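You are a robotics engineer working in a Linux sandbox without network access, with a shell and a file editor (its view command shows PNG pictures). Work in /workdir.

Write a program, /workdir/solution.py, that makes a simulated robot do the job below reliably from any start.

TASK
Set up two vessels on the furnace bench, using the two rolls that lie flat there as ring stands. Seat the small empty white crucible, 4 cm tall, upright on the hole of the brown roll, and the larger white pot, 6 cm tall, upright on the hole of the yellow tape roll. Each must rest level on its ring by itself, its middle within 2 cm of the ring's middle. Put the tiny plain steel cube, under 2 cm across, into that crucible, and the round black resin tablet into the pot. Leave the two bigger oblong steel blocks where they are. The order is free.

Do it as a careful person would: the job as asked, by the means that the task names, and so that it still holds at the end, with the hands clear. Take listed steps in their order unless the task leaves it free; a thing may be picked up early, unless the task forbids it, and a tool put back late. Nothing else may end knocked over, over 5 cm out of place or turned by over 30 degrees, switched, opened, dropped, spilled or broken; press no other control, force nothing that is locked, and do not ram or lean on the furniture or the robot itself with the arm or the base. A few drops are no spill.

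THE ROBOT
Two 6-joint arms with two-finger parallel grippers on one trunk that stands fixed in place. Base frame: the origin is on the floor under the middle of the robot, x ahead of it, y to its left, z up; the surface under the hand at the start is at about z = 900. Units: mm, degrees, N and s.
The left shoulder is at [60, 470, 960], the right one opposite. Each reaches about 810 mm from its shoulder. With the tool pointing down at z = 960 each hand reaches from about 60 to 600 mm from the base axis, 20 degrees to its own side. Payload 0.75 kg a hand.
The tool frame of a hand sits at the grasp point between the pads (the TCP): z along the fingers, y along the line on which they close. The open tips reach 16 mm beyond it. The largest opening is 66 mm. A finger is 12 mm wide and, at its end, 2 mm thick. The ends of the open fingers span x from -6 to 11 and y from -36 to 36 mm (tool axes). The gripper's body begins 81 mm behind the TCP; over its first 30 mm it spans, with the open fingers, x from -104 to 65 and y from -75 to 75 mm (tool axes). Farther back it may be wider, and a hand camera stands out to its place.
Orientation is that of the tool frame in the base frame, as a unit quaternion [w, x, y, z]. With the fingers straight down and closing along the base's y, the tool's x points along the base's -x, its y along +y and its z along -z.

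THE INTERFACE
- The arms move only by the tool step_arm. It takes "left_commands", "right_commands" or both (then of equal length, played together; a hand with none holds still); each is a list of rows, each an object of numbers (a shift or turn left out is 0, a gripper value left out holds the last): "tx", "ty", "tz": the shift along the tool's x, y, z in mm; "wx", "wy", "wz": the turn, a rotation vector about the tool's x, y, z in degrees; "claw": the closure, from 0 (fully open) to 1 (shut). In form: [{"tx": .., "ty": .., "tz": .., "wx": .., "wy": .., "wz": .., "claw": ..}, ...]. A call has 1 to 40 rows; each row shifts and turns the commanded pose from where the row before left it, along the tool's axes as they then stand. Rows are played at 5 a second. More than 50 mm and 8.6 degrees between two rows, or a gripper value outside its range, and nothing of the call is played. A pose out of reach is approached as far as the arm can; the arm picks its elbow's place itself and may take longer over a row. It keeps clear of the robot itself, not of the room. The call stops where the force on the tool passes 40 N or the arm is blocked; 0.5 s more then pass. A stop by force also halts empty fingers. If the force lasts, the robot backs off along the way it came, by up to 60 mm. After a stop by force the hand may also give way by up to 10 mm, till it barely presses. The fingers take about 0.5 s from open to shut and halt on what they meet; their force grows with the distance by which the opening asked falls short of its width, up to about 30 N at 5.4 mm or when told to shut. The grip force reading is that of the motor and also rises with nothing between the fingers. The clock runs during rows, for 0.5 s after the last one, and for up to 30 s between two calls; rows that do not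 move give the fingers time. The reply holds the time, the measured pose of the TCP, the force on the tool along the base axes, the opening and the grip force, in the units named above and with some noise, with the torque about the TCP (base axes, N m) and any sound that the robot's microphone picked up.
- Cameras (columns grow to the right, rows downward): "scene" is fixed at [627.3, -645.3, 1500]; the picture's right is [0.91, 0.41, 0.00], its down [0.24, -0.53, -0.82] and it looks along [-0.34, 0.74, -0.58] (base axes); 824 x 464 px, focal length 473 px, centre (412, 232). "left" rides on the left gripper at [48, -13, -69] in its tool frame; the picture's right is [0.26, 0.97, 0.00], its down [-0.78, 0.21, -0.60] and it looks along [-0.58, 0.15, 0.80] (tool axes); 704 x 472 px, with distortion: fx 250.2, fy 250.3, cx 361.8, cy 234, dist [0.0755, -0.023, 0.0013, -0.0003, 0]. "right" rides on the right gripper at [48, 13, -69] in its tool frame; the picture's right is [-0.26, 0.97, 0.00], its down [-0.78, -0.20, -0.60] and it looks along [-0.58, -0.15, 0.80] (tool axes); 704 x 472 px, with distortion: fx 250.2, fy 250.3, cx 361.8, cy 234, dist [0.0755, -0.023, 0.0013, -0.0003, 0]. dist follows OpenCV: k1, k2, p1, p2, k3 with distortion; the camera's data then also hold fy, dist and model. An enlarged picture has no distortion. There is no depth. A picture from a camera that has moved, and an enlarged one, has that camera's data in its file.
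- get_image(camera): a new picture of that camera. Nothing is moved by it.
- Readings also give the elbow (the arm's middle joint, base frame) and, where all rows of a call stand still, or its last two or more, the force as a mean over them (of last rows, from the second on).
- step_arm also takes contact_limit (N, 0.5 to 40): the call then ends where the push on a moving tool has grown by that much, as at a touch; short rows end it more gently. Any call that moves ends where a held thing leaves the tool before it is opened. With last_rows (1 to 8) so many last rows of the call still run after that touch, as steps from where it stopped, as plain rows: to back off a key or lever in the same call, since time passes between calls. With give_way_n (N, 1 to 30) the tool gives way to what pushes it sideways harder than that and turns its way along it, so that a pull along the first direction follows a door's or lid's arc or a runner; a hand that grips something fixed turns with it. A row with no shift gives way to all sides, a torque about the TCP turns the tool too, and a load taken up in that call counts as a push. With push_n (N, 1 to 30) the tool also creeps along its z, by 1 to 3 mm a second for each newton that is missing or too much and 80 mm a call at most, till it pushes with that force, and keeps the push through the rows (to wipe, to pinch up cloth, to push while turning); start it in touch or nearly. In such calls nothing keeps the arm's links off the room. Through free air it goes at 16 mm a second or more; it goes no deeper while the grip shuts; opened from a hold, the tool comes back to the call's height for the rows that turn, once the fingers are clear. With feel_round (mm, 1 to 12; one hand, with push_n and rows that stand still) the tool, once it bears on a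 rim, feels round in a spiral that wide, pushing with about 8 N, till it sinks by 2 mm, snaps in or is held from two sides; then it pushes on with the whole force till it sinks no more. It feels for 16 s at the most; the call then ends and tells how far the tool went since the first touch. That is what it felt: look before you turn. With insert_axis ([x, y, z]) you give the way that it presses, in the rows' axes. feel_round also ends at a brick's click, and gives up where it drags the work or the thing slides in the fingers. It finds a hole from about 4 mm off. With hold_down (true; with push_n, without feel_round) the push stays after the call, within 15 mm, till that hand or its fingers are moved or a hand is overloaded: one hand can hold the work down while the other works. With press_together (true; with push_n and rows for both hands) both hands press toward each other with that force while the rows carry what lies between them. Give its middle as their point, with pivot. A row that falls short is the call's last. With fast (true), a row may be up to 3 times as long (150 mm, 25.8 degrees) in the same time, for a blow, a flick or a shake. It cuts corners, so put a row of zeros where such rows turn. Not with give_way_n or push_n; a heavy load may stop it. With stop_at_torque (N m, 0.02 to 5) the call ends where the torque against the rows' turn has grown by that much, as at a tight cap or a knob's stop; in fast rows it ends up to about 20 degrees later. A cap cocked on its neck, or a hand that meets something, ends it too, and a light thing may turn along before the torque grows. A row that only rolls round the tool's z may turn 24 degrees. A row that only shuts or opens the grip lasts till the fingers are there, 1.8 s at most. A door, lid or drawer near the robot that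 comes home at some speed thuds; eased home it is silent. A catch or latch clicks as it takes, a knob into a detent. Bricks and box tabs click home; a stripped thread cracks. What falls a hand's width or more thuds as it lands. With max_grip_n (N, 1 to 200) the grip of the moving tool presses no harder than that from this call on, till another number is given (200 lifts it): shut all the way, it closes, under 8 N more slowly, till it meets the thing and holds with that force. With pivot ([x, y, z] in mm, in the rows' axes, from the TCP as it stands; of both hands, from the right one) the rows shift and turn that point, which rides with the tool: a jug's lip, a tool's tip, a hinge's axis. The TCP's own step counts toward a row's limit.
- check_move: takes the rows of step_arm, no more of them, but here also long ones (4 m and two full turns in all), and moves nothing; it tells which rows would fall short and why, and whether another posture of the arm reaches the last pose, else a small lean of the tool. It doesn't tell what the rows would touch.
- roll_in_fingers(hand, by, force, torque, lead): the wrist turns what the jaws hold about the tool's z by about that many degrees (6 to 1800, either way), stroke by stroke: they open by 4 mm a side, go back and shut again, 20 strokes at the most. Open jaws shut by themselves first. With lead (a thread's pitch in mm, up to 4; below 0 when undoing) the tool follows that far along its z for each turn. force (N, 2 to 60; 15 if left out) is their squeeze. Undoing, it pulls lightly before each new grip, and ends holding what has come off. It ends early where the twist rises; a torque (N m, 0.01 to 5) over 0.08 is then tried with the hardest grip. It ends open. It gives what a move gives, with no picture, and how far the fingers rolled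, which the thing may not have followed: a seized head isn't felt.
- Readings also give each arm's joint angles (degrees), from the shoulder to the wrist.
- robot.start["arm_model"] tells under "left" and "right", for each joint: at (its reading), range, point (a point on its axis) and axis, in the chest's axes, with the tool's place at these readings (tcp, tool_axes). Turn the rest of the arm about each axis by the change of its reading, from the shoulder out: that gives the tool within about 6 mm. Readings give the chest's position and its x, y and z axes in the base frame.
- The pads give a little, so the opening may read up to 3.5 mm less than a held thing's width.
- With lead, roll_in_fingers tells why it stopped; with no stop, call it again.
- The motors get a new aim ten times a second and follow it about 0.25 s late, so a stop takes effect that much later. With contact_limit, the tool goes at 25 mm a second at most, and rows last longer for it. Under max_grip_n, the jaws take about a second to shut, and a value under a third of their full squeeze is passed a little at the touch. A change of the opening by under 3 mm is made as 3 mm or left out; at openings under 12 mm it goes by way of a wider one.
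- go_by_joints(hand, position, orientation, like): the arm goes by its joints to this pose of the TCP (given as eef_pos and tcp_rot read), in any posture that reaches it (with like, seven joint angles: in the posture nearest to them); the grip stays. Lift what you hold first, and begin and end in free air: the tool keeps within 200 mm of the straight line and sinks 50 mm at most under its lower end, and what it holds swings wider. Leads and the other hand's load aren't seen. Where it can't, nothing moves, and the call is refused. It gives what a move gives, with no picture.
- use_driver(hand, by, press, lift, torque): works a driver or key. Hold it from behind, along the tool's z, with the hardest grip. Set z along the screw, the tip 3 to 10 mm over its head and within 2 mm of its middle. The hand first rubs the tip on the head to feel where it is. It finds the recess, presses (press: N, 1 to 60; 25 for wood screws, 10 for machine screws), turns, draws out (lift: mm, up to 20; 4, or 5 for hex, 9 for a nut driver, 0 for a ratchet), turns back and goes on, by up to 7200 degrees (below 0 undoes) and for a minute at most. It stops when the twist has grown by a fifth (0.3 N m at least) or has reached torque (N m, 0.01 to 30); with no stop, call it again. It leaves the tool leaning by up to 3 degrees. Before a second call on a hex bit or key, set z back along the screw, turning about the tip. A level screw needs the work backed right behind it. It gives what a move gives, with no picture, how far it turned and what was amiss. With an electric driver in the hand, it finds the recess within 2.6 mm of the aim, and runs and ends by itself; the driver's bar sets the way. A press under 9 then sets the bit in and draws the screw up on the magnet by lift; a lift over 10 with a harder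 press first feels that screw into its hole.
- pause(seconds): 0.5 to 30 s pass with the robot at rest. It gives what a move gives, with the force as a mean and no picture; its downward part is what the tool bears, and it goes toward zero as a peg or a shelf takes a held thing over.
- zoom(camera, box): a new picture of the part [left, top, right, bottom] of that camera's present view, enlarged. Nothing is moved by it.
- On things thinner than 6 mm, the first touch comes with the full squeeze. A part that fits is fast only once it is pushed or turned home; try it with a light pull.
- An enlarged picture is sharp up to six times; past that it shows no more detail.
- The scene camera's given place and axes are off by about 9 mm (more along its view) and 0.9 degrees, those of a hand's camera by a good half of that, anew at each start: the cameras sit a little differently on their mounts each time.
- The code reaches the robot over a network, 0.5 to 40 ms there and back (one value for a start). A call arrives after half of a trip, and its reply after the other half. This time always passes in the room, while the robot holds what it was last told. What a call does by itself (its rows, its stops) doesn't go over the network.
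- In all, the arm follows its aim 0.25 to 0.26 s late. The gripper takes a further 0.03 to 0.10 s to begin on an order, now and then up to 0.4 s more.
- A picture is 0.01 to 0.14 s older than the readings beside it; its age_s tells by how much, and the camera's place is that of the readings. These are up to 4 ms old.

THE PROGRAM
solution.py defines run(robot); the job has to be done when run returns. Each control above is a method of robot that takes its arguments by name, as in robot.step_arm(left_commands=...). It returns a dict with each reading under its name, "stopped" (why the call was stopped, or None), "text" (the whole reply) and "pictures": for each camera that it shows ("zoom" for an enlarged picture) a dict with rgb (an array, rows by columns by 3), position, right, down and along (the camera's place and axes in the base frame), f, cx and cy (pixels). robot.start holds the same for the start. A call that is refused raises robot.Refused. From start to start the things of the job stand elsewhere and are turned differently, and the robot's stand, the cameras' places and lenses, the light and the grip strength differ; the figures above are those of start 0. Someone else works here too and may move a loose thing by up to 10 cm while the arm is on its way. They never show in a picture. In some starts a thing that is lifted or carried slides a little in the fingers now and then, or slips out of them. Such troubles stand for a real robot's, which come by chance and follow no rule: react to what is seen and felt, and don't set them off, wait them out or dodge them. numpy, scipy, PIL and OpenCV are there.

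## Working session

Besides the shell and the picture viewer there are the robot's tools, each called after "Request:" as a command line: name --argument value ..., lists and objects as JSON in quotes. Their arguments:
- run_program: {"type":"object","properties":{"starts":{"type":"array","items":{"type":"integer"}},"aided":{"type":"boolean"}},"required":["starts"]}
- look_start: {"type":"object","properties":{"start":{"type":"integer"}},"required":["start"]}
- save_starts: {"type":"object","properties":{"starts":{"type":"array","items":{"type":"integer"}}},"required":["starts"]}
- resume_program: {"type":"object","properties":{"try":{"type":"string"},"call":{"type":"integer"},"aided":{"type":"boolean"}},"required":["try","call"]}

Start 0 reads:
time_s: 0.0
left_eef_pos: [275.8, 91.3, 1145.6]
left_tcp_rot: [-0.003, 0.001, 1.0, 0.006]
left_wrist_force: [0.2, 0.5, 0.0]
left_wrist_torque: [0.04, 0.06, 0.01]
left_opening: 66.1
left_gripper_force: 0.1
left_joint angles: [60.3, 22.2, 0.0, 42.2, -0.1, 116.5, 60.2]
left_elbow: [142.9, 324.0, 1214.9]
right_eef_pos: [258.1, -131.3, 1146.5]
right_tcp_rot: [-0.003, -0.001, 1.0, -0.004]
right_wrist_force: [-0.2, -0.8, 0.0]
right_wrist_torque: [0.01, -0.02, -0.02]
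right_opening: 66.1
right_gripper_force: 0.1
right_joint angles: [59.7, 10.3, 0.0, 59.9, 0.1, 110.4, 59.5]
right_elbow: [117.0, -373.0, 1245.0]
chest position: [-0.1, 0.1, 960.1]
chest axes: [[1.0, 0.0004, 0.0], [-0.0004, 1.0, 0.0], [0.0, 0.0, 1.0]]
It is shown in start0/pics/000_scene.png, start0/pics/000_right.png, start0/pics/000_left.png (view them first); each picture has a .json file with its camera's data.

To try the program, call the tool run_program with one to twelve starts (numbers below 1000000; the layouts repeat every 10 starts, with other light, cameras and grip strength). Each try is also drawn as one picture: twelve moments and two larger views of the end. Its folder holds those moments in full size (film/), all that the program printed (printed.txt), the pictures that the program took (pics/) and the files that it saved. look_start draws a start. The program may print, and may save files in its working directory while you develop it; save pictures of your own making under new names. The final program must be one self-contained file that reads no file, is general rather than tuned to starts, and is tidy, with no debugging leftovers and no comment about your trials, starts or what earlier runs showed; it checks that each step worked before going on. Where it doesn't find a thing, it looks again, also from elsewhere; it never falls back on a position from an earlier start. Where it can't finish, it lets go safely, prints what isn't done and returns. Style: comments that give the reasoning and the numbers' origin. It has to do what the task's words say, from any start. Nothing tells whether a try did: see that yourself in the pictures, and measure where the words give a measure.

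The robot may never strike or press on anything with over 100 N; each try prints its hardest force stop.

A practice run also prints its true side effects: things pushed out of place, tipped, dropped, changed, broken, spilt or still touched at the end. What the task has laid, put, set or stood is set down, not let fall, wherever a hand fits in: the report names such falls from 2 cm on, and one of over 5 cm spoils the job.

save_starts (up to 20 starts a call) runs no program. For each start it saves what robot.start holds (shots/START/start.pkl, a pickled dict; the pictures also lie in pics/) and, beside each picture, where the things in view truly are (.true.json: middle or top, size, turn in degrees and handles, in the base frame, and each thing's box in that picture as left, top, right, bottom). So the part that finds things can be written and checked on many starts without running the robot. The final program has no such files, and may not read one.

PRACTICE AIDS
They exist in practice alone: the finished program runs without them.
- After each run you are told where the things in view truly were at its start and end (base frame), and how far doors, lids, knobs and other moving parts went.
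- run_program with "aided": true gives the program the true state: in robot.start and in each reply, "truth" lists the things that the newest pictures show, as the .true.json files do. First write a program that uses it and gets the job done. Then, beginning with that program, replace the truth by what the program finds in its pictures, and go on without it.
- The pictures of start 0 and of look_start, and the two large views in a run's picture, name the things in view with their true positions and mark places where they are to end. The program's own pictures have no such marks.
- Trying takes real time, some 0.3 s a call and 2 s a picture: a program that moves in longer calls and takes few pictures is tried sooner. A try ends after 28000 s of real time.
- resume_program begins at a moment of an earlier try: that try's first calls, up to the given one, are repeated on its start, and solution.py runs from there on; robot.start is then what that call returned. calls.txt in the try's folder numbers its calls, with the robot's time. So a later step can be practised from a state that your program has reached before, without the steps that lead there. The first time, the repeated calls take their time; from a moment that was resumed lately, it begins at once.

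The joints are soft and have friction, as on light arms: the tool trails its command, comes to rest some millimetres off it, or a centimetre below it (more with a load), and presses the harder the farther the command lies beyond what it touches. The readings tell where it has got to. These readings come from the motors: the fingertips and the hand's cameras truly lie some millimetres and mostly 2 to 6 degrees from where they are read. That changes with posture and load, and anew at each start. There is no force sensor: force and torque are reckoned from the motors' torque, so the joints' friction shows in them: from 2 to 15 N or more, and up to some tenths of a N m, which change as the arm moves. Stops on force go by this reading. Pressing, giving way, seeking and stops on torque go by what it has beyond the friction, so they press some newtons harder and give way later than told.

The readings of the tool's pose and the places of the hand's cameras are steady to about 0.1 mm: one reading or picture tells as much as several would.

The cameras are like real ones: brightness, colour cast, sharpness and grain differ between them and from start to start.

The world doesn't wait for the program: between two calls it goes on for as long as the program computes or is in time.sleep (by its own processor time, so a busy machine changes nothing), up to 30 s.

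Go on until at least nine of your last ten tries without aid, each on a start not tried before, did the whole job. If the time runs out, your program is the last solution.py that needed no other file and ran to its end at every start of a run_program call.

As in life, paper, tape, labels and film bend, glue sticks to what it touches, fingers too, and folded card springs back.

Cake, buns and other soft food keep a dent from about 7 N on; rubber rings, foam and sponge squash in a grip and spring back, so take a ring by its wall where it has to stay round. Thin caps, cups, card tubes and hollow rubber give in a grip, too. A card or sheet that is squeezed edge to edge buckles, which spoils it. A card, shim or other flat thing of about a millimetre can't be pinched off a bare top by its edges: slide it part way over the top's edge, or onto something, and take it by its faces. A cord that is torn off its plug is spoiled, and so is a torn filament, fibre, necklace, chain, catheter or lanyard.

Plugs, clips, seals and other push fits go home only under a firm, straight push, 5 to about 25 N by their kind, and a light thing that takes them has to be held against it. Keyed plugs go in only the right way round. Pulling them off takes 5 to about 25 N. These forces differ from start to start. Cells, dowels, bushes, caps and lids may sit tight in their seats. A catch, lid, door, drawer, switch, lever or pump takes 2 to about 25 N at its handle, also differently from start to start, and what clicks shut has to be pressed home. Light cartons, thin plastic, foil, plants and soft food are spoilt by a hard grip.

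```bash
cd /workdir; ls -laR . | head -50; cat start0/pics/*.json; nproc; free -g; python3 -c "import cv2, scipy, numpy; print(cv2.__version__, scipy.__version__, numpy.__version__)"
```

```text
.:
total 16
drwxr-xr-x  4 agent agent 4096 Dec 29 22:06 .
drwxr-xr-x 22 root  root  4096 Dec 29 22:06 ..
drwxr-xr-x  2 agent agent 4096 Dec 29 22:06 pics
drwxr-xr-x  3 agent agent 4096 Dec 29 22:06 start0

./pics:
total 8
drwxr-xr-x 2 agent agent 4096 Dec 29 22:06 .
drwxr-xr-x 4 agent agent 4096 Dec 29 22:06 ..

./start0:
total 12
drwxr-xr-x 3 agent agent 4096 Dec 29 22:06 .
drwxr-xr-x 4 agent agent 4096 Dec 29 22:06 ..
drwxr-xr-x 2 agent agent 4096 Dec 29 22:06 pics

./start0/pics:
total 1424
drwxr-xr-x 2 agent agent   4096 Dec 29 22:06 .
drwxr-xr-x 3 agent agent   4096 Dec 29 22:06 ..
-rw-r--r-- 1 agent agent    271 Jan  1  1970 000_left.json
-rw-r--r-- 1 agent agent 404817 Jan  1  1970 000_left.png
-rw-r--r-- 1 agent agent    275 Jan  1  1970 000_right.json
-rw-r--r-- 1 agent agent 422765 Jan  1  1970 000_right.png
-rw-r--r-- 1 agent agent    196 Jan  1  1970 000_scene.json
-rw-r--r-- 1 agent agent 602274 Jan  1  1970 000_scene.png
{"position": [228.4, 78.2, 1214.1], "right": [-0.2546, 0.967, 0.0134], "down": [0.7791, 0.1969, 0.5951], "along": [0.5729, 0.162, -0.8035], "f": 250.2, "cx": 361.8, "cy": 234.0, "fy": 250.3, "dist": [0.0755, -0.023, 0.0013, -0.0003, 0], "model": "radial", "age_s": 0.048}{"position": [210.7, -118.0, 1215.8], "right": [0.2538, 0.9672, -0.0094], "down": [0.7793, -0.1986, 0.5943], "along": [0.573, -0.1582, -0.8041], "f": 250.2, "cx": 361.8, "cy": 234.0, "fy": 250.3, "dist": [0.0755, -0.023, 0.0013, -0.0003, 0], "model": "radial", "age_s": 0.04}{"position": [627.3, -645.3, 1500.0], "right": [0.9104, 0.4137, 0.0], "down": [0.2387, -0.5252, -0.8168], "along":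 [-0.3379, 0.7436, -0.5769], "f": 473.1, "cx": 412.0, "cy": 232.0, "age_s": 0.033}2
               total        used        free      shared  buff/cache   available
Mem:               3           0           3           0           0           3
Swap:              0           0           0
4.12.0 1.16.1 2.3.5
```

View /workdir/start0/pics/000_scene.png

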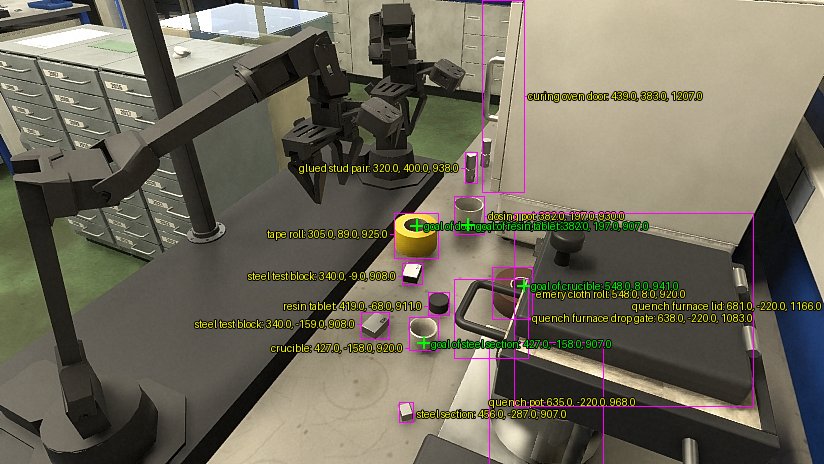

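View /workdir/start0/pics/000_right.png

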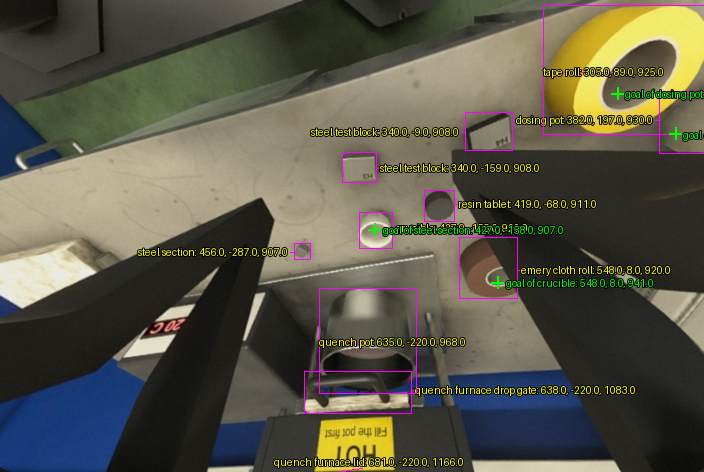

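View /workdir/start0/pics/000_left.png

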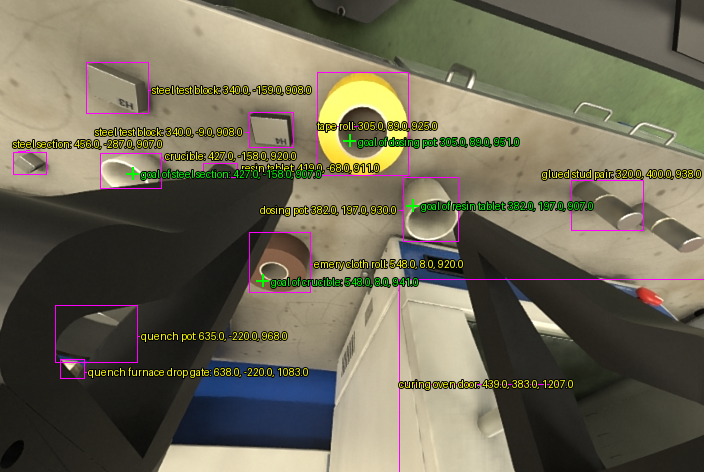

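Request:
save_starts --starts '[0,1,2,3,4,5,6,7,8,9,10,11,12,13,14,15,16,17,18,19]'

```text
shots/0: start.pkl, pics/000_scene.true.json, pics/000_right.true.json, pics/000_left.true.json
shots/1: start.pkl, pics/000_scene.true.json, pics/000_right.true.json, pics/000_left.true.json
shots/2: start.pkl, pics/000_scene.true.json, pics/000_right.true.json, pics/000_left.true.json
shots/3: start.pkl, pics/000_scene.true.json, pics/000_right.true.json, pics/000_left.true.json
shots/4: start.pkl, pics/000_scene.true.json, pics/000_right.true.json, pics/000_left.true.json
shots/5: start.pkl, pics/000_scene.true.json, pics/000_right.true.json, pics/000_left.true.json
shots/6: start.pkl, pics/000_scene.true.json, pics/000_right.true.json, pics/000_left.true.json
shots/7: start.pkl, pics/000_scene.true.json, pics/000_right.true.json, pics/000_left.true.json
shots/8: start.pkl, pics/000_scene.true.json, pics/000_right.true.json, pics/000_left.true.json
shots/9: start.pkl, pics/000_scene.true.json, pics/000_right.true.json, pics/000_left.true.json
shots/10: start.pkl, pics/000_scene.true.json, pics/000_right.true.json, pics/000_left.true.json
shots/11: start.pkl, pics/000_scene.true.json, pics/000_right.true.json, pics/000_left.true.json
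shots/12: start.pkl, pics/000_scene.true.json, pics/000_right.true.json, pics/000_left.true.json
shots/13: start.pkl, pics/000_scene.true.json, pics/000_right.true.json, pics/000_left.true.json
shots/14: start.pkl, pics/000_scene.true.json, pics/000_right.true.json, pics/000_left.true.json
shots/15: start.pkl, pics/000_scene.true.json, pics/000_right.true.json, pics/000_left.true.json
shots/16: start.pkl, pics/000_scene.true.json, pics/000_right.true.json, pics/000_left.true.json
shots/17: start.pkl, pics/000_scene.true.json, pics/000_right.true.json, pics/000_left.true.json
shots/18: start.pkl, pics/000_scene.true.json, pics/000_right.true.json, pics/000_left.true.json
shots/19: start.pkl, pics/000_scene.true.json, pics/000_right.true.json, pics/000_left.true.json
```

```bash
cd /workdir; ls shots/0 shots/0/pics; cat shots/0/pics/000_scene.true.json; echo; python3 -c "
import pickle
d=pickle.load(open('shots/0/start.pkl','rb'))
for k,v in d.items():
    if k=='pictures':
        for c,p in v.items(): print(c,{a:(b if a!='rgb' else b.shape) for a,b in p.items()})
    else: print(k,repr(v))
"
```

```text
shots/0:
pics
start.pkl

shots/0/pics:
000_left.json
000_left.png
000_left.true.json
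000_right.json
000_right.png
000_right.true.json
000_scene.json
000_scene.png
000_scene.true.json
{"time_s": 0.0, "things": [{"name": "crucible", "centre": [427.0, -158.0, 920.0], "size": [46.0, 46.0, 40.0], "yaw": 56.0, "tilt": 0, "foot_top_z": [900.0, 940.0], "box": [409, 317, 438, 350]}, {"name": "emery cloth roll", "centre": [548.0, 8.0, 920.0], "size": [100.0, 95.0, 40.0], "yaw": 18.0, "tilt": 0, "foot_top_z": [900.0, 940.0], "box": [492, 267, 532, 319]}, {"name": "dosing pot", "centre": [382.0, 197.0, 930.0], "size": [64.0, 64.0, 60.0], "yaw": 55.0, "tilt": 0, "foot_top_z": [900.0, 960.0], "box": [454, 196, 484, 234]}, {"name": "tape roll", "centre": [305.0, 89.0, 925.0], "size": [90.0, 86.0, 50.0], "yaw": -178.0, "tilt": 0, "foot_top_z": [900.0, 950.0], "box": [394, 213, 438, 258]}, {"name": "steel section", "centre": [456.0, -287.0, 907.0], "size": [18.0, 16.0, 14.0], "yaw": -49.0, "tilt": 0, "foot_top_z": [900.0, 914.0], "box": [399, 402, 413, 422]}, {"name": "resin tablet", "centre": [419.0, -68.0, 911.0], "size": [36.0, 36.0, 22.0], "yaw": -46.0, "tilt": 0, "foot_top_z": [900.0, 922.0], "box": [428, 292, 449, 315]}, {"name": "steel test block", "centre": [340.0, -159.0, 908.0], "size": [40.0, 30.0, 16.0], "yaw": -100.0, "tilt": 0, "foot_top_z": [900.0, 916.0], "box": [361, 312, 389, 339]}, {"name": "steel test block", "centre": [340.0, -9.0, 908.0], "size": [40.0, 30.0, 16.0], "yaw": -80.0, "tilt": 0, "foot_top_z": [900.0, 916.0], "box": [402, 263, 422, 284]}, {"name": "curing oven door", "centre": [439.0, 383.0, 1207.0], "handles": [[394.0, 215.0, 1207.0]], "moves": "turns", "axis": [0.0, 0.0, -1.0], "pivot": [430.0, 628.0, 1018.0], "now": 0.0, "shut_open": [0.0, 110.0], "box": [482, 0, 524, 192]}, {"name": "glued stud pair", "centre": [320.0, 400.0, 938.0],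 "size": [26.0, 26.0, 77.0], "yaw": 90.0, "tilt": 0, "foot_top_z": [900.0, 977.0], "box": [465, 152, 477, 183]}, {"name": "quench furnace drop gate", "centre": [638.0, -220.0, 1083.0], "handles": [[510.0, -220.0, 1083.0]], "moves": "slides", "axis": [-1.0, 0.0, 0.0], "now": 0.0, "shut_open": [0.0, 122.0], "box": [454, 279, 528, 358]}, {"name": "quench pot", "centre": [635.0, -220.0, 968.0], "size": [156.0, 156.0, 112.0], "yaw": 90.0, "tilt": 0, "foot_top_z": [912.0, 1024.0], "box": [489, 342, 603, 464]}, {"name": "quench furnace lid", "centre": [681.0, -220.0, 1166.0], "handles": [[610.0, -220.0, 1212.0]], "moves": "turns", "axis": [0.0, 1.0, 0.0], "pivot": [782.0, -220.0, 1180.0], "now": -0.0, "shut_open": [0.0, 100.0], "box": [514, 213, 753, 406]}]}
stopped None
text 'time_s: 0.0\nleft_eef_pos: [275.8, 91.3, 1145.6]\nleft_tcp_rot: [-0.003, 0.001, 1.0, 0.006]\nleft_wrist_force: [0.2, 0.5, 0.0]\nleft_wrist_torque: [0.04, 0.06, 0.01]\nleft_opening: 66.1\nleft_gripper_force: 0.1\nleft_joint angles: [60.3, 22.2, 0.0, 42.2, -0.1, 116.5, 60.2]\nleft_elbow: [142.9, 324.0, 1214.9]\nright_eef_pos: [258.1, -131.3, 1146.5]\nright_tcp_rot: [-0.003, -0.001, 1.0, -0.004]\nright_wrist_force: [-0.2, -0.8, 0.0]\nright_wrist_torque: [0.01, -0.02, -0.02]\nright_opening: 66.1\nright_gripper_force: 0.1\nright_joint angles: [59.7, 10.3, 0.0, 59.9, 0.1, 110.4, 59.5]\nright_elbow: [117.0, -373.0, 1245.0]\nchest position: [-0.1, 0.1, 960.1]\nchest axes: [[1.0, 0.0004, 0.0], [-0.0004, 1.0, 0.0], [0.0, 0.0, 1.0]]'
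time_s 0.0
left_eef_pos [275.8, 91.3, 1145.6]
left_tcp_rot [-0.003, 0.001, 1.0, 0.006]
left_wrist_force [0.2, 0.5, 0.0]
left_wrist_torque [0.04, 0.06, 0.01]
left_opening 66.1
left_gripper_force 0.1
left_joint angles [60.3, 22.2, 0.0, 42.2, -0.1, 116.5, 60.2]
left_elbow [142.9, 324.0, 1214.9]
right_eef_pos [258.1, -131.3, 1146.5]
right_tcp_rot [-0.003, -0.001, 1.0, -0.004]
right_wrist_force [-0.2, -0.8, 0.0]
right_wrist_torque [0.01, -0.02, -0.02]
right_opening 66.1
right_gripper_force 0.1
right_joint angles [59.7, 10.3, 0.0, 59.9, 0.1, 110.4, 59.5]
right_elbow [117.0, -373.0, 1245.0]
chest position [-0.1, 0.1, 960.1]
chest axes [[1.0, 0.0004, 0.0], [-0.0004, 1.0, 0.0], [0.0, 0.0, 1.0]]
scene {'position': array([ 627.3, -645.3, 1500. ]), 'right': array([0.9104, 0.4137, 0.    ]), 'down': array([ 0.2387, -0.5252, -0.8168]), 'along': array([-0.3379,  0.7436, -0.5769]), 'f': 473.1, 'cx': 412.0, 'cy': 232.0, 'age_s': 0.033, 'rgb': (464, 824, 3)}
right {'position': array([ 210.7, -118. , 1215.8]), 'right': array([ 0.2538,  0.9672, -0.0094]), 'down': array([ 0.7793, -0.1986,  0.5943]), 'along': array([ 0.573 , -0.1582, -0.8041]), 'f': 250.2, 'cx': 361.8, 'cy': 234.0, 'fy': 250.3, 'dist': array([ 0.0755, -0.023 ,  0.0013, -0.0003,  0.    ]), 'model': 'radial', 'age_s': 0.04, 'rgb': (472, 704, 3)}
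left {'position': array([ 228.4,   78.2, 1214.1]), 'right': array([-0.2546,  0.967 ,  0.0134]), 'down': array([0.7791, 0.1969, 0.5951]), 'along': array([ 0.5729,  0.162 , -0.8035]), 'f': 250.2, 'cx': 361.8, 'cy': 234.0, 'fy': 250.3, 'dist': array([ 0.0755, -0.023 ,  0.0013, -0.0003,  0.    ]), 'model': 'radial', 'age_s': 0.048, 'rgb': (472, 704, 3)}
arm_model {'left': {'at': [60.34, 22.16, 0.0, 42.17, -0.06, 116.46, 60.18], 'range': [[-175.0, 175.0], [-104.0, 70.0], [0.0, 0.0], [2.0, 178.0], [-175.0, 175.0], [-105.0, 126.0], [-175.0, 175.0]], 'point': [[60.0, 470.0, -48.1], [60.0, 470.0, 0.0], [60.0, 470.0, 0.0], [143.3, 323.8, 255.4], [232.5, 167.1, 342.0], [277.1, 88.8, 385.4], [276.5, 90.1, 280.6]], 'axis': [[0.0, 0.0, -1.0], [0.869, 0.4949, 0.0], [0.0, 0.0, 0.0], [0.869, 0.4949, 0.0], [-0.446, 0.7832, -0.4332], [0.8688, 0.4952, 0.0009], [0.006, -0.0124, 0.9999]], 'slides': [False, False, False, False, False, False, False], 'tcp': [276.0, 91.3, 185.6], 'tool_axes': [[-1.0, 0.0015, 0.0053], [0.0016, 0.9999, 0.0124], [-0.0052, 0.0124, -0.9999]]}, 'right': {'at': [59.66, 10.27, 0.0, 59.91, 0.05, 110.41, 59.51], 'range': [[-175.0, 175.0], [-104.0, 70.0], [0.0, 0.0], [2.0, 178.0], [-175.0, 175.0], [-105.0, 126.0], [-175.0, 175.0]], 'point': [[60.0, -470.0, -48.0], [60.0, -470.0, 0.0], [60.0, -470.0, 0.0], [116.6, -373.3, 284.6], [211.6, -210.9, 352.4], [259.2, -129.7, 386.3], [258.5, -130.6, 281.6]], 'axis': [[0.0, 0.0, 1.0], [-0.863, 0.5051, 0.0], [0.0, 0.0, 0.0], [-0.863, 0.5051, 0.0], [0.4752, 0.8119, 0.3392], [-0.8632, 0.5049, 0.0009], [-0.0059, -0.0084, -0.9999]], 'slides': [False, False, False, False, False, False, False], 'tcp': [258.1, -131.4, 186.6], 'tool_axes': [[-1.0, -0.0021, 0.0051], [-0.0022, 1.0, -0.0084], [-0.0051, -0.0084, -1.0]]}}
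```

```bash
cd /workdir; python3 -c "
import json,pickle
for s in range(20):
    th={}
    for c in ['scene','left','right']:
        for t in json.load(open(f'shots/{s}/pics/000_{c}.true.json'))['things']:
            th.setdefault((t['name'],tuple(t['centre'])),[t,[]])[1].append(c[0])
    d=pickle.load(open(f'shots/{s}/start.pkl','rb'))
    print('---',s,d['left_eef_pos'],d['right_eef_pos'],d['pictures']['scene']['position'],d['pictures']['scene']['f'],d['pictures']['left']['f'], d['chest position'])
    if s<12:
      for k,(t,c) in th.items(): print('  ',t['name'],t['centre'],t.get('size'),t.get('yaw'),t.get('handles',''),''.join(c))
"
```

```text
--- 0 [275.8, 91.3, 1145.6] [258.1, -131.3, 1146.5] [ 627.3 -645.3 1500. ] 473.1 250.2 [-0.1, 0.1, 960.1]
   crucible [427.0, -158.0, 920.0] [46.0, 46.0, 40.0] 56.0  slr
   emery cloth roll [548.0, 8.0, 920.0] [100.0, 95.0, 40.0] 18.0  slr
   dosing pot [382.0, 197.0, 930.0] [64.0, 64.0, 60.0] 55.0  slr
   tape roll [305.0, 89.0, 925.0] [90.0, 86.0, 50.0] -178.0  slr
   steel section [456.0, -287.0, 907.0] [18.0, 16.0, 14.0] -49.0  slr
   resin tablet [419.0, -68.0, 911.0] [36.0, 36.0, 22.0] -46.0  slr
   steel test block [340.0, -159.0, 908.0] [40.0, 30.0, 16.0] -100.0  slr
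   steel test block [340.0, -9.0, 908.0] [40.0, 30.0, 16.0] -80.0  slr
   curing oven door [439.0, 383.0, 1207.0] None None [[394.0, 215.0, 1207.0]] slr
   glued stud pair [320.0, 400.0, 938.0] [26.0, 26.0, 77.0] 90.0  slr
   quench furnace drop gate [638.0, -220.0, 1083.0] None None [[510.0, -220.0, 1083.0]] slr
   quench pot [635.0, -220.0, 968.0] [156.0, 156.0, 112.0] 90.0  slr
   quench furnace lid [681.0, -220.0, 1166.0] None None [[610.0, -220.0, 1212.0]] slr
--- 1 [300.1, 470.2, 1176.0] [273.9, -316.4, 1181.0] [ 525.3 -756.1 1564.1] 435.4 250.2 [-0.1, 0.1, 959.8]
   crucible [277.0, -429.0, 920.0] [46.0, 46.0, 40.0] -3.0  slr
   emery cloth roll [448.0, -209.0, 920.0] [100.0, 95.0, 40.0] -65.0  slr
   dosing pot [323.0, 202.0, 930.0] [64.0, 64.0, 60.0] -91.0  slr
   tape roll [397.0, 13.0, 925.0] [90.0, 86.0, 50.0] 161.0  slr
   steel section [499.0, -374.0, 907.0] [18.0, 16.0, 14.0] 83.0  slr
   resin tablet [274.0, -86.0, 911.0] [36.0, 36.0, 22.0] 164.0  slr
   curing oven door [439.0, 383.0, 1207.0] None None [[394.0, 215.0, 1207.0]] slr
   glued stud pair [330.0, 500.0, 938.0] [26.0, 26.0, 77.0] 90.0  slr
   glued stud pair [320.0, 400.0, 938.0] [26.0, 26.0, 77.0] 90.0  slr
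   curing oven heat dial [435.0, 451.0, 962.0] None None [[431.0, 451.0, 962.0]] slr
   curing oven power switch [435.0, 569.0, 962.0] None None [[431.0, 569.0, 962.0]] slr
   steel test block [340.0, -240.0, 908.0] [40.0, 30.0, 16.0] -100.0  slr
   quench furnace heat switch [505.0, -422.0, 966.0] None None [[501.0, -422.0, 966.0]] slr
   steel test block [340.0, -90.0, 908.0] [40.0, 30.0, 16.0] -80.0  slr
   quench furnace drop gate [638.0, -220.0, 1083.0] None None [[510.0, -220.0, 1083.0]] slr
   quench furnace lid [681.0, -220.0, 1166.0] None None [[610.0, -220.0, 1212.0]] slr
--- 2 [300.4, 470.2, 1158.5] [300.7, -187.9, 1146.9] [ 787.2 -595.5 1622. ] 451.9 250.2 [-0.1, -0.0, 960.0]
   crucible [571.0, -327.0, 920.0] [46.0, 46.0, 40.0] -76.0  slr
   emery cloth roll [542.0, -131.0, 920.0] [100.0, 95.0, 40.0] 179.0  slr
   dosing pot [459.0, 187.0, 930.0] [64.0, 64.0, 60.0] -82.0  slr
   tape roll [481.0, 56.0, 925.0] [90.0, 86.0, 50.0] -160.0  slr
   steel section [498.0, -340.0, 907.0] [18.0, 16.0, 14.0] 90.0  slr
   resin tablet [397.0, -132.0, 911.0] [36.0, 36.0, 22.0] -61.0  slr
   glued stud pair [430.0, 450.0, 938.0] [26.0, 26.0, 77.0] 90.0  slr
   steel test block [440.0, -194.0, 908.0] [40.0, 30.0, 16.0] -100.0  slr
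   glued stud pair [420.0, 350.0, 938.0] [26.0, 26.0, 77.0] 90.0  slr
   curing oven door [539.0, 333.0, 1207.0] None None [[494.0, 165.0, 1207.0]] slr
   curing oven power switch [535.0, 519.0, 962.0] None None [[531.0, 519.0, 962.0]] slr
   steel test block [440.0, -44.0, 908.0] [40.0, 30.0, 16.0] -80.0  slr
   curing oven heat dial [535.0, 401.0, 962.0] None None [[531.0, 401.0, 962.0]] slr
--- 3 [282.2, 69.4, 1145.8] [261.4, -125.0, 1146.8] [ 461.7 -672.6 1635.1] 476.5 250.2 [0.0, -0.1, 960.0]
   crucible [429.0, -288.0, 920.0] [46.0, 46.0, 40.0] 62.0  slr
   emery cloth roll [621.0, -3.0, 920.0] [100.0, 95.0, 40.0] -109.0  slr
   dosing pot [424.0, 269.0, 930.0] [64.0, 64.0, 60.0] 17.0  slr
   tape roll [484.0, 40.0, 925.0] [90.0, 86.0, 50.0] 0.0  slr
   steel section [541.0, -267.0, 907.0] [18.0, 16.0, 14.0] -10.0  slr
   resin tablet [415.0, -129.0, 911.0] [36.0, 36.0, 22.0] -94.0  slr
   steel test block [390.0, -188.0, 908.0] [40.0, 30.0, 16.0] -100.0  slr
   steel test block [390.0, -38.0, 908.0] [40.0, 30.0, 16.0] -80.0  slr
   curing oven door [489.0, 333.0, 1207.0] None None [[444.0, 165.0, 1207.0]] slr
   glued stud pair [370.0, 350.0, 938.0] [26.0, 26.0, 77.0] 90.0  slr
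   glued stud pair [380.0, 450.0, 938.0] [26.0, 26.0, 77.0] 90.0  slr
--- 4 [300.4, 470.1, 1158.4] [285.0, -210.8, 1147.4] [ 462.2 -565.8 1750.3] 446.3 250.2 [-0.1, 0.1, 960.0]
   crucible [367.0, -331.0, 920.0] [46.0, 46.0, 40.0] 77.0  slr
   emery cloth roll [490.0, -144.0, 920.0] [100.0, 95.0, 40.0] 77.0  slr
   dosing pot [411.0, 138.0, 930.0] [64.0, 64.0, 60.0] -137.0  slr
   tape roll [500.0, -2.0, 925.0] [90.0, 86.0, 50.0] -101.0  slr
   steel section [537.0, -311.0, 907.0] [18.0, 16.0, 14.0] 143.0  slr
   resin tablet [364.0, -131.0, 911.0] [36.0, 36.0, 22.0] -86.0  slr
   glued stud pair [380.0, 450.0, 938.0] [26.0, 26.0, 77.0] 90.0  slr
   curing oven door [489.0, 333.0, 1207.0] None None [[444.0, 165.0, 1207.0]] slr
   steel test block [390.0, -226.0, 908.0] [40.0, 30.0, 16.0] -100.0  slr
   glued stud pair [370.0, 350.0, 938.0] [26.0, 26.0, 77.0] 90.0  slr
   curing oven power switch [485.0, 519.0, 962.0] None None [[481.0, 519.0, 962.0]] slr
   curing oven heat dial [485.0, 401.0, 962.0] None None [[481.0, 401.0, 962.0]] slr
   steel test block [390.0, -76.0, 908.0] [40.0, 30.0, 16.0] -80.0  slr
   quench furnace drop gate [688.0, -270.0, 1083.0] None None [[560.0, -270.0, 1083.0]] slr
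   quench furnace heat switch [555.0, -472.0, 966.0] None None [[551.0, -472.0, 966.0]] slr
   quench pot [685.0, -270.0, 968.0] [156.0, 156.0, 112.0] 90.0  slr
--- 5 [257.0, 134.1, 1147.0] [283.0, -66.3, 1145.9] [ 465.5 -645.2 1471. ] 481.3 250.2 [0.0, 0.1, 960.0]
   crucible [465.0, -211.0, 920.0] [46.0, 46.0, 40.0] -30.0  slr
   emery cloth roll [584.0, 34.0, 920.0] [100.0, 95.0, 40.0] 83.0  slr
   dosing pot [400.0, 307.0, 930.0] [64.0, 64.0, 60.0] 91.0  slr
   tape roll [345.0, 143.0, 925.0] [90.0, 86.0, 50.0] 83.0  slr
   steel section [371.0, -150.0, 907.0] [18.0, 16.0, 14.0] -164.0  slr
   resin tablet [282.0, 10.0, 911.0] [36.0, 36.0, 22.0] -15.0  slr
   steel test block [389.0, -100.0, 908.0] [40.0, 30.0, 16.0] -100.0  slr
   steel test block [389.0, 50.0, 908.0] [40.0, 30.0, 16.0] -80.0  slr
   curing oven door [439.0, 383.0, 1207.0] None None [[394.0, 215.0, 1207.0]] slr
   glued stud pair [320.0, 400.0, 938.0] [26.0, 26.0, 77.0] 90.0  slr
   quench furnace drop gate [638.0, -220.0, 1083.0] None None [[510.0, -220.0, 1083.0]] slr
   quench furnace lid [681.0, -220.0, 1166.0] None None [[610.0, -220.0, 1212.0]] slr
   quench pot [635.0, -220.0, 968.0] [156.0, 156.0, 112.0] 90.0  slr
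   glued stud pair [330.0, 500.0, 938.0] [26.0, 26.0, 77.0] 90.0  slr
--- 6 [268.6, 109.4, 1146.6] [251.5, -659.2, 1140.7] [ 580.7 -843.  1737.9] 519.8 250.2 [0.1, -0.1, 960.1]
   crucible [480.0, -248.0, 920.0] [46.0, 46.0, 40.0] -14.0  slr
   emery cloth roll [538.0, 5.0, 920.0] [100.0, 95.0, 40.0] -11.0  slr
   dosing pot [414.0, 236.0, 930.0] [64.0, 64.0, 60.0] -133.0  slr
   tape roll [391.0, 100.0, 925.0] [90.0, 86.0, 50.0] 90.0  slr
   steel section [546.0, -106.0, 907.0] [18.0, 16.0, 14.0] 132.0  slr
   resin tablet [471.0, -96.0, 911.0] [36.0, 36.0, 22.0] -98.0  slr
   steel test block [401.0, 0.0, 908.0] [40.0, 30.0, 16.0] -80.0  slr
   glued stud pair [420.0, 350.0, 938.0] [26.0, 26.0, 77.0] 90.0  slr
   curing oven door [539.0, 333.0, 1207.0] None None [[494.0, 165.0, 1207.0]] slr
   steel test block [401.0, -150.0, 908.0] [40.0, 30.0, 16.0] -100.0  slr
   glued stud pair [430.0, 450.0, 938.0] [26.0, 26.0, 77.0] 90.0  slr
   quench furnace heat switch [605.0, -472.0, 966.0] None None [[601.0, -472.0, 966.0]] slr
--- 7 [271.1, 105.0, 1146.6] [265.6, -117.7, 1146.4] [ 687.1 -709.2 1975.8] 601.0 250.2 [0.0, -0.1, 960.2]
   crucible [351.0, -197.0, 920.0] [46.0, 46.0, 40.0] 15.0  slr
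   emery cloth roll [510.0, -48.0, 920.0] [100.0, 95.0, 40.0] 49.0  slr
   dosing pot [350.0, 333.0, 930.0] [64.0, 64.0, 60.0] 90.0  slr
   tape roll [334.0, 211.0, 925.0] [90.0, 86.0, 50.0] -89.0  slr
   steel section [427.0, -300.0, 907.0] [18.0, 16.0, 14.0] 125.0  slr
   resin tablet [317.0, -90.0, 911.0] [36.0, 36.0, 22.0] 167.0  slr
   steel test block [390.0, 51.0, 908.0] [40.0, 30.0, 16.0] -80.0  slr
   steel test block [390.0, -99.0, 908.0] [40.0, 30.0, 16.0] -100.0  slr
   quench furnace heat switch [555.0, -272.0, 966.0] None None [[551.0, -272.0, 966.0]] slr
   quench furnace drop gate [688.0, -70.0, 1083.0] None None [[560.0, -70.0, 1083.0]] slr
--- 8 [304.1, 182.7, 1147.1] [264.4, -120.0, 1146.3] [ 395.7 -623.7 1555.3] 470.1 250.2 [-0.2, -0.1, 960.1]
   crucible [503.0, -239.0, 920.0] [46.0, 46.0, 40.0] -175.0  slr
   emery cloth roll [630.0, 40.0, 920.0] [100.0, 95.0, 40.0] -8.0  slr
   dosing pot [497.0, 323.0, 930.0] [64.0, 64.0, 60.0] -165.0  slr
   tape roll [456.0, 168.0, 925.0] [90.0, 86.0, 50.0] 31.0  slr
   steel section [379.0, -139.0, 907.0] [18.0, 16.0, 14.0] -143.0  slr
   resin tablet [399.0, 1.0, 911.0] [36.0, 36.0, 22.0] 81.0  slr
   curing oven door [539.0, 333.0, 1207.0] None None [[494.0, 165.0, 1207.0]] slr
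   glued stud pair [420.0, 350.0, 938.0] [26.0, 26.0, 77.0] 90.0  slr
   steel test block [440.0, -86.0, 908.0] [40.0, 30.0, 16.0] -100.0  slr
   steel test block [440.0, 64.0, 908.0] [40.0, 30.0, 16.0] -80.0  slr
   glued stud pair [430.0, 450.0, 938.0] [26.0, 26.0, 77.0] 90.0  slr
   curing oven heat dial [535.0, 401.0, 962.0] None None [[531.0, 401.0, 962.0]] slr
--- 9 [300.3, 470.5, 1158.1] [359.2, -384.6, 1147.4] [ 746.9 -600.6 1788.9] 456.7 250.2 [0.2, -0.0, 959.9]
   crucible [381.0, -507.0, 920.0] [46.0, 46.0, 40.0] 26.0  slr
   emery cloth roll [545.0, -71.0, 920.0] [100.0, 95.0, 40.0] 178.0  slr
   dosing pot [428.0, 173.0, 930.0] [64.0, 64.0, 60.0] -57.0  slr
   tape roll [392.0, -21.0, 925.0] [90.0, 86.0, 50.0] 60.0  slr
   steel section [472.0, -476.0, 907.0] [18.0, 16.0, 14.0] -109.0  slr
   resin tablet [330.0, -304.0, 911.0] [36.0, 36.0, 22.0] 168.0  slr
   glued stud pair [380.0, 450.0, 938.0] [26.0, 26.0, 77.0] 90.0  slr
   curing oven door [489.0, 333.0, 1207.0] None None [[444.0, 165.0, 1207.0]] slr
   glued stud pair [370.0, 350.0, 938.0] [26.0, 26.0, 77.0] 90.0  slr
   steel test block [390.0, -279.0, 908.0] [40.0, 30.0, 16.0] -100.0  slr
   curing oven power switch [485.0, 519.0, 962.0] None None [[481.0, 519.0, 962.0]] slr
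   curing oven heat dial [485.0, 401.0, 962.0] None None [[481.0, 401.0, 962.0]] slr
   quench furnace heat switch [555.0, -472.0, 966.0] None None [[551.0, -472.0, 966.0]] slr
   steel test block [390.0, -129.0, 908.0] [40.0, 30.0, 16.0] -80.0  slr
   quench furnace drop gate [688.0, -270.0, 1083.0] None None [[560.0, -270.0, 1083.0]] slr
   quench furnace lid [731.0, -270.0, 1166.0] None None [[660.0, -270.0, 1212.0]] slr
--- 10 [279.9, 77.5, 1145.5] [267.9, -110.8, 1146.5] [ 540.7 -581.1 1627.6] 457.8 250.2 [-0.3, -0.2, 960.1]
   crucible [427.0, -158.0, 920.0] [46.0, 46.0, 40.0] 56.0  slr
   emery cloth roll [548.0, 8.0, 920.0] [100.0, 95.0, 40.0] 18.0  slr
   dosing pot [382.0, 197.0, 930.0] [64.0, 64.0, 60.0] 55.0  slr
   tape roll [305.0, 89.0, 925.0] [90.0, 86.0, 50.0] -178.0  slr
   steel section [456.0, -288.0, 907.0] [18.0, 16.0, 14.0] -49.0  slr
   resin tablet [419.0, -68.0, 911.0] [36.0, 36.0, 22.0] -46.0  slr
   steel test block [340.0, -159.0, 908.0] [40.0, 30.0, 16.0] -100.0  slr
   steel test block [340.0, -9.0, 908.0] [40.0, 30.0, 16.0] -80.0  slr
   curing oven door [439.0, 383.0, 1207.0] None None [[394.0, 215.0, 1207.0]] slr
   glued stud pair [320.0, 400.0, 938.0] [26.0, 26.0, 77.0] 90.0  slr
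   quench furnace drop gate [638.0, -220.0, 1083.0] None None [[510.0, -220.0, 1083.0]] slr
   quench furnace lid [681.0, -220.0, 1166.0] None None [[610.0, -220.0, 1212.0]] slr
   quench pot [635.0, -220.0, 968.0] [156.0, 156.0, 112.0] 90.0  slr
   quench furnace heat switch [505.0, -422.0, 966.0] None None [[501.0, -422.0, 966.0]] slr
--- 11 [300.4, 470.4, 1158.0] [291.0, -301.3, 1147.8] [-419.2 -309.6 1620.6] 637.4 250.2 [0.1, -0.0, 960.0]
   crucible [277.0, -429.0, 920.0] [46.0, 46.0, 40.0] -3.0  slr
   emery cloth roll [448.0, -209.0, 920.0] [100.0, 95.0, 40.0] -65.0  slr
   dosing pot [323.0, 202.0, 930.0] [64.0, 64.0, 60.0] -91.0  slr
   tape roll [397.0, 13.0, 925.0] [90.0, 86.0, 50.0] 161.0  slr
   steel section [500.0, -373.0, 907.0] [18.0, 16.0, 14.0] 83.0  slr
   resin tablet [274.0, -86.0, 911.0] [36.0, 36.0, 22.0] 164.0  slr
   curing oven door [439.0, 383.0, 1207.0] None None [[394.0, 215.0, 1207.0]] slr
   glued stud pair [330.0, 500.0, 938.0] [26.0, 26.0, 77.0] 90.0  slr
   glued stud pair [320.0, 400.0, 938.0] [26.0, 26.0, 77.0] 90.0  slr
   curing oven heat dial [435.0, 451.0, 962.0] None None [[431.0, 451.0, 962.0]] slr
   steel test block [340.0, -240.0, 908.0] [40.0, 30.0, 16.0] -100.0  slr
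   curing oven power switch [435.0, 569.0, 962.0] None None [[431.0, 569.0, 962.0]] slr
   quench furnace heat switch [505.0, -422.0, 966.0] None None [[502.0, -422.0, 966.0]] slr
   steel test block [340.0, -90.0, 908.0] [40.0, 30.0, 16.0] -80.0  slr
   quench furnace drop gate [638.0, -220.0, 1083.0] None None [[510.0, -220.0, 1083.0]] slr
   quench furnace lid [681.0, -220.0, 1166.0] None None [[610.0, -220.0, 1212.0]] slr
--- 12 [283.1, 64.4, 1145.3] [299.7, -189.2, 1147.0] [ 305.   580.6 1613.1] 511.0 250.2 [0.1, -0.0, 960.0]
--- 13 [280.5, 73.9, 1145.5] [303.2, -183.7, 1171.6] [ 558.3 -932.  1860.6] 637.4 250.2 [0.0, 0.0, 960.0]
--- 14 [300.4, 470.1, 1158.1] [313.1, -277.3, 1148.1] [ 177.7  558.1 1840.7] 630.2 250.2 [0.0, -0.1, 960.1]
--- 15 [308.9, 171.4, 1147.1] [279.3, -80.2, 1146.2] [ 529.4 -436.2 1705.6] 438.5 250.2 [-0.2, -0.2, 960.0]
--- 16 [275.9, 90.4, 1146.2] [251.3, -659.5, 1141.1] [ 161.9 -750.8 1822.1] 637.4 250.2 [0.1, -0.0, 959.9]
--- 17 [274.2, 96.1, 1146.7] [266.3, -115.1, 1146.1] [ 486.9 -909.8 1830.8] 621.6 250.2 [0.1, -0.1, 959.9]
--- 18 [256.5, 137.3, 1146.7] [266.3, -116.3, 1146.5] [ 343.6 -477.8 1714.1] 450.8 250.2 [0.1, 0.0, 960.1]
--- 19 [300.6, 470.7, 1188.4] [274.7, -352.0, 1192.2] [-367.7 -295.6 1659.6] 637.4 250.2 [0.1, -0.2, 959.9]
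```

```bash
cd /workdir; mkdir -p v; python3 -c "
from PIL import Image
for c in ['scene','left','right']:
  for k in range(2):
    ims=[Image.open(f'shots/{s}/pics/000_{c}.png') for s in range(k*6,k*6+6)]
    w,h=ims[0].size
    M=Image.new('RGB',(w*2,h*3))
    for i,im in enumerate(ims): M.paste(im,((i%2)*w,(i//2)*h))
    M.save(f'v/m_{c}_{k}.png')
"
```

```text
(no output)
```

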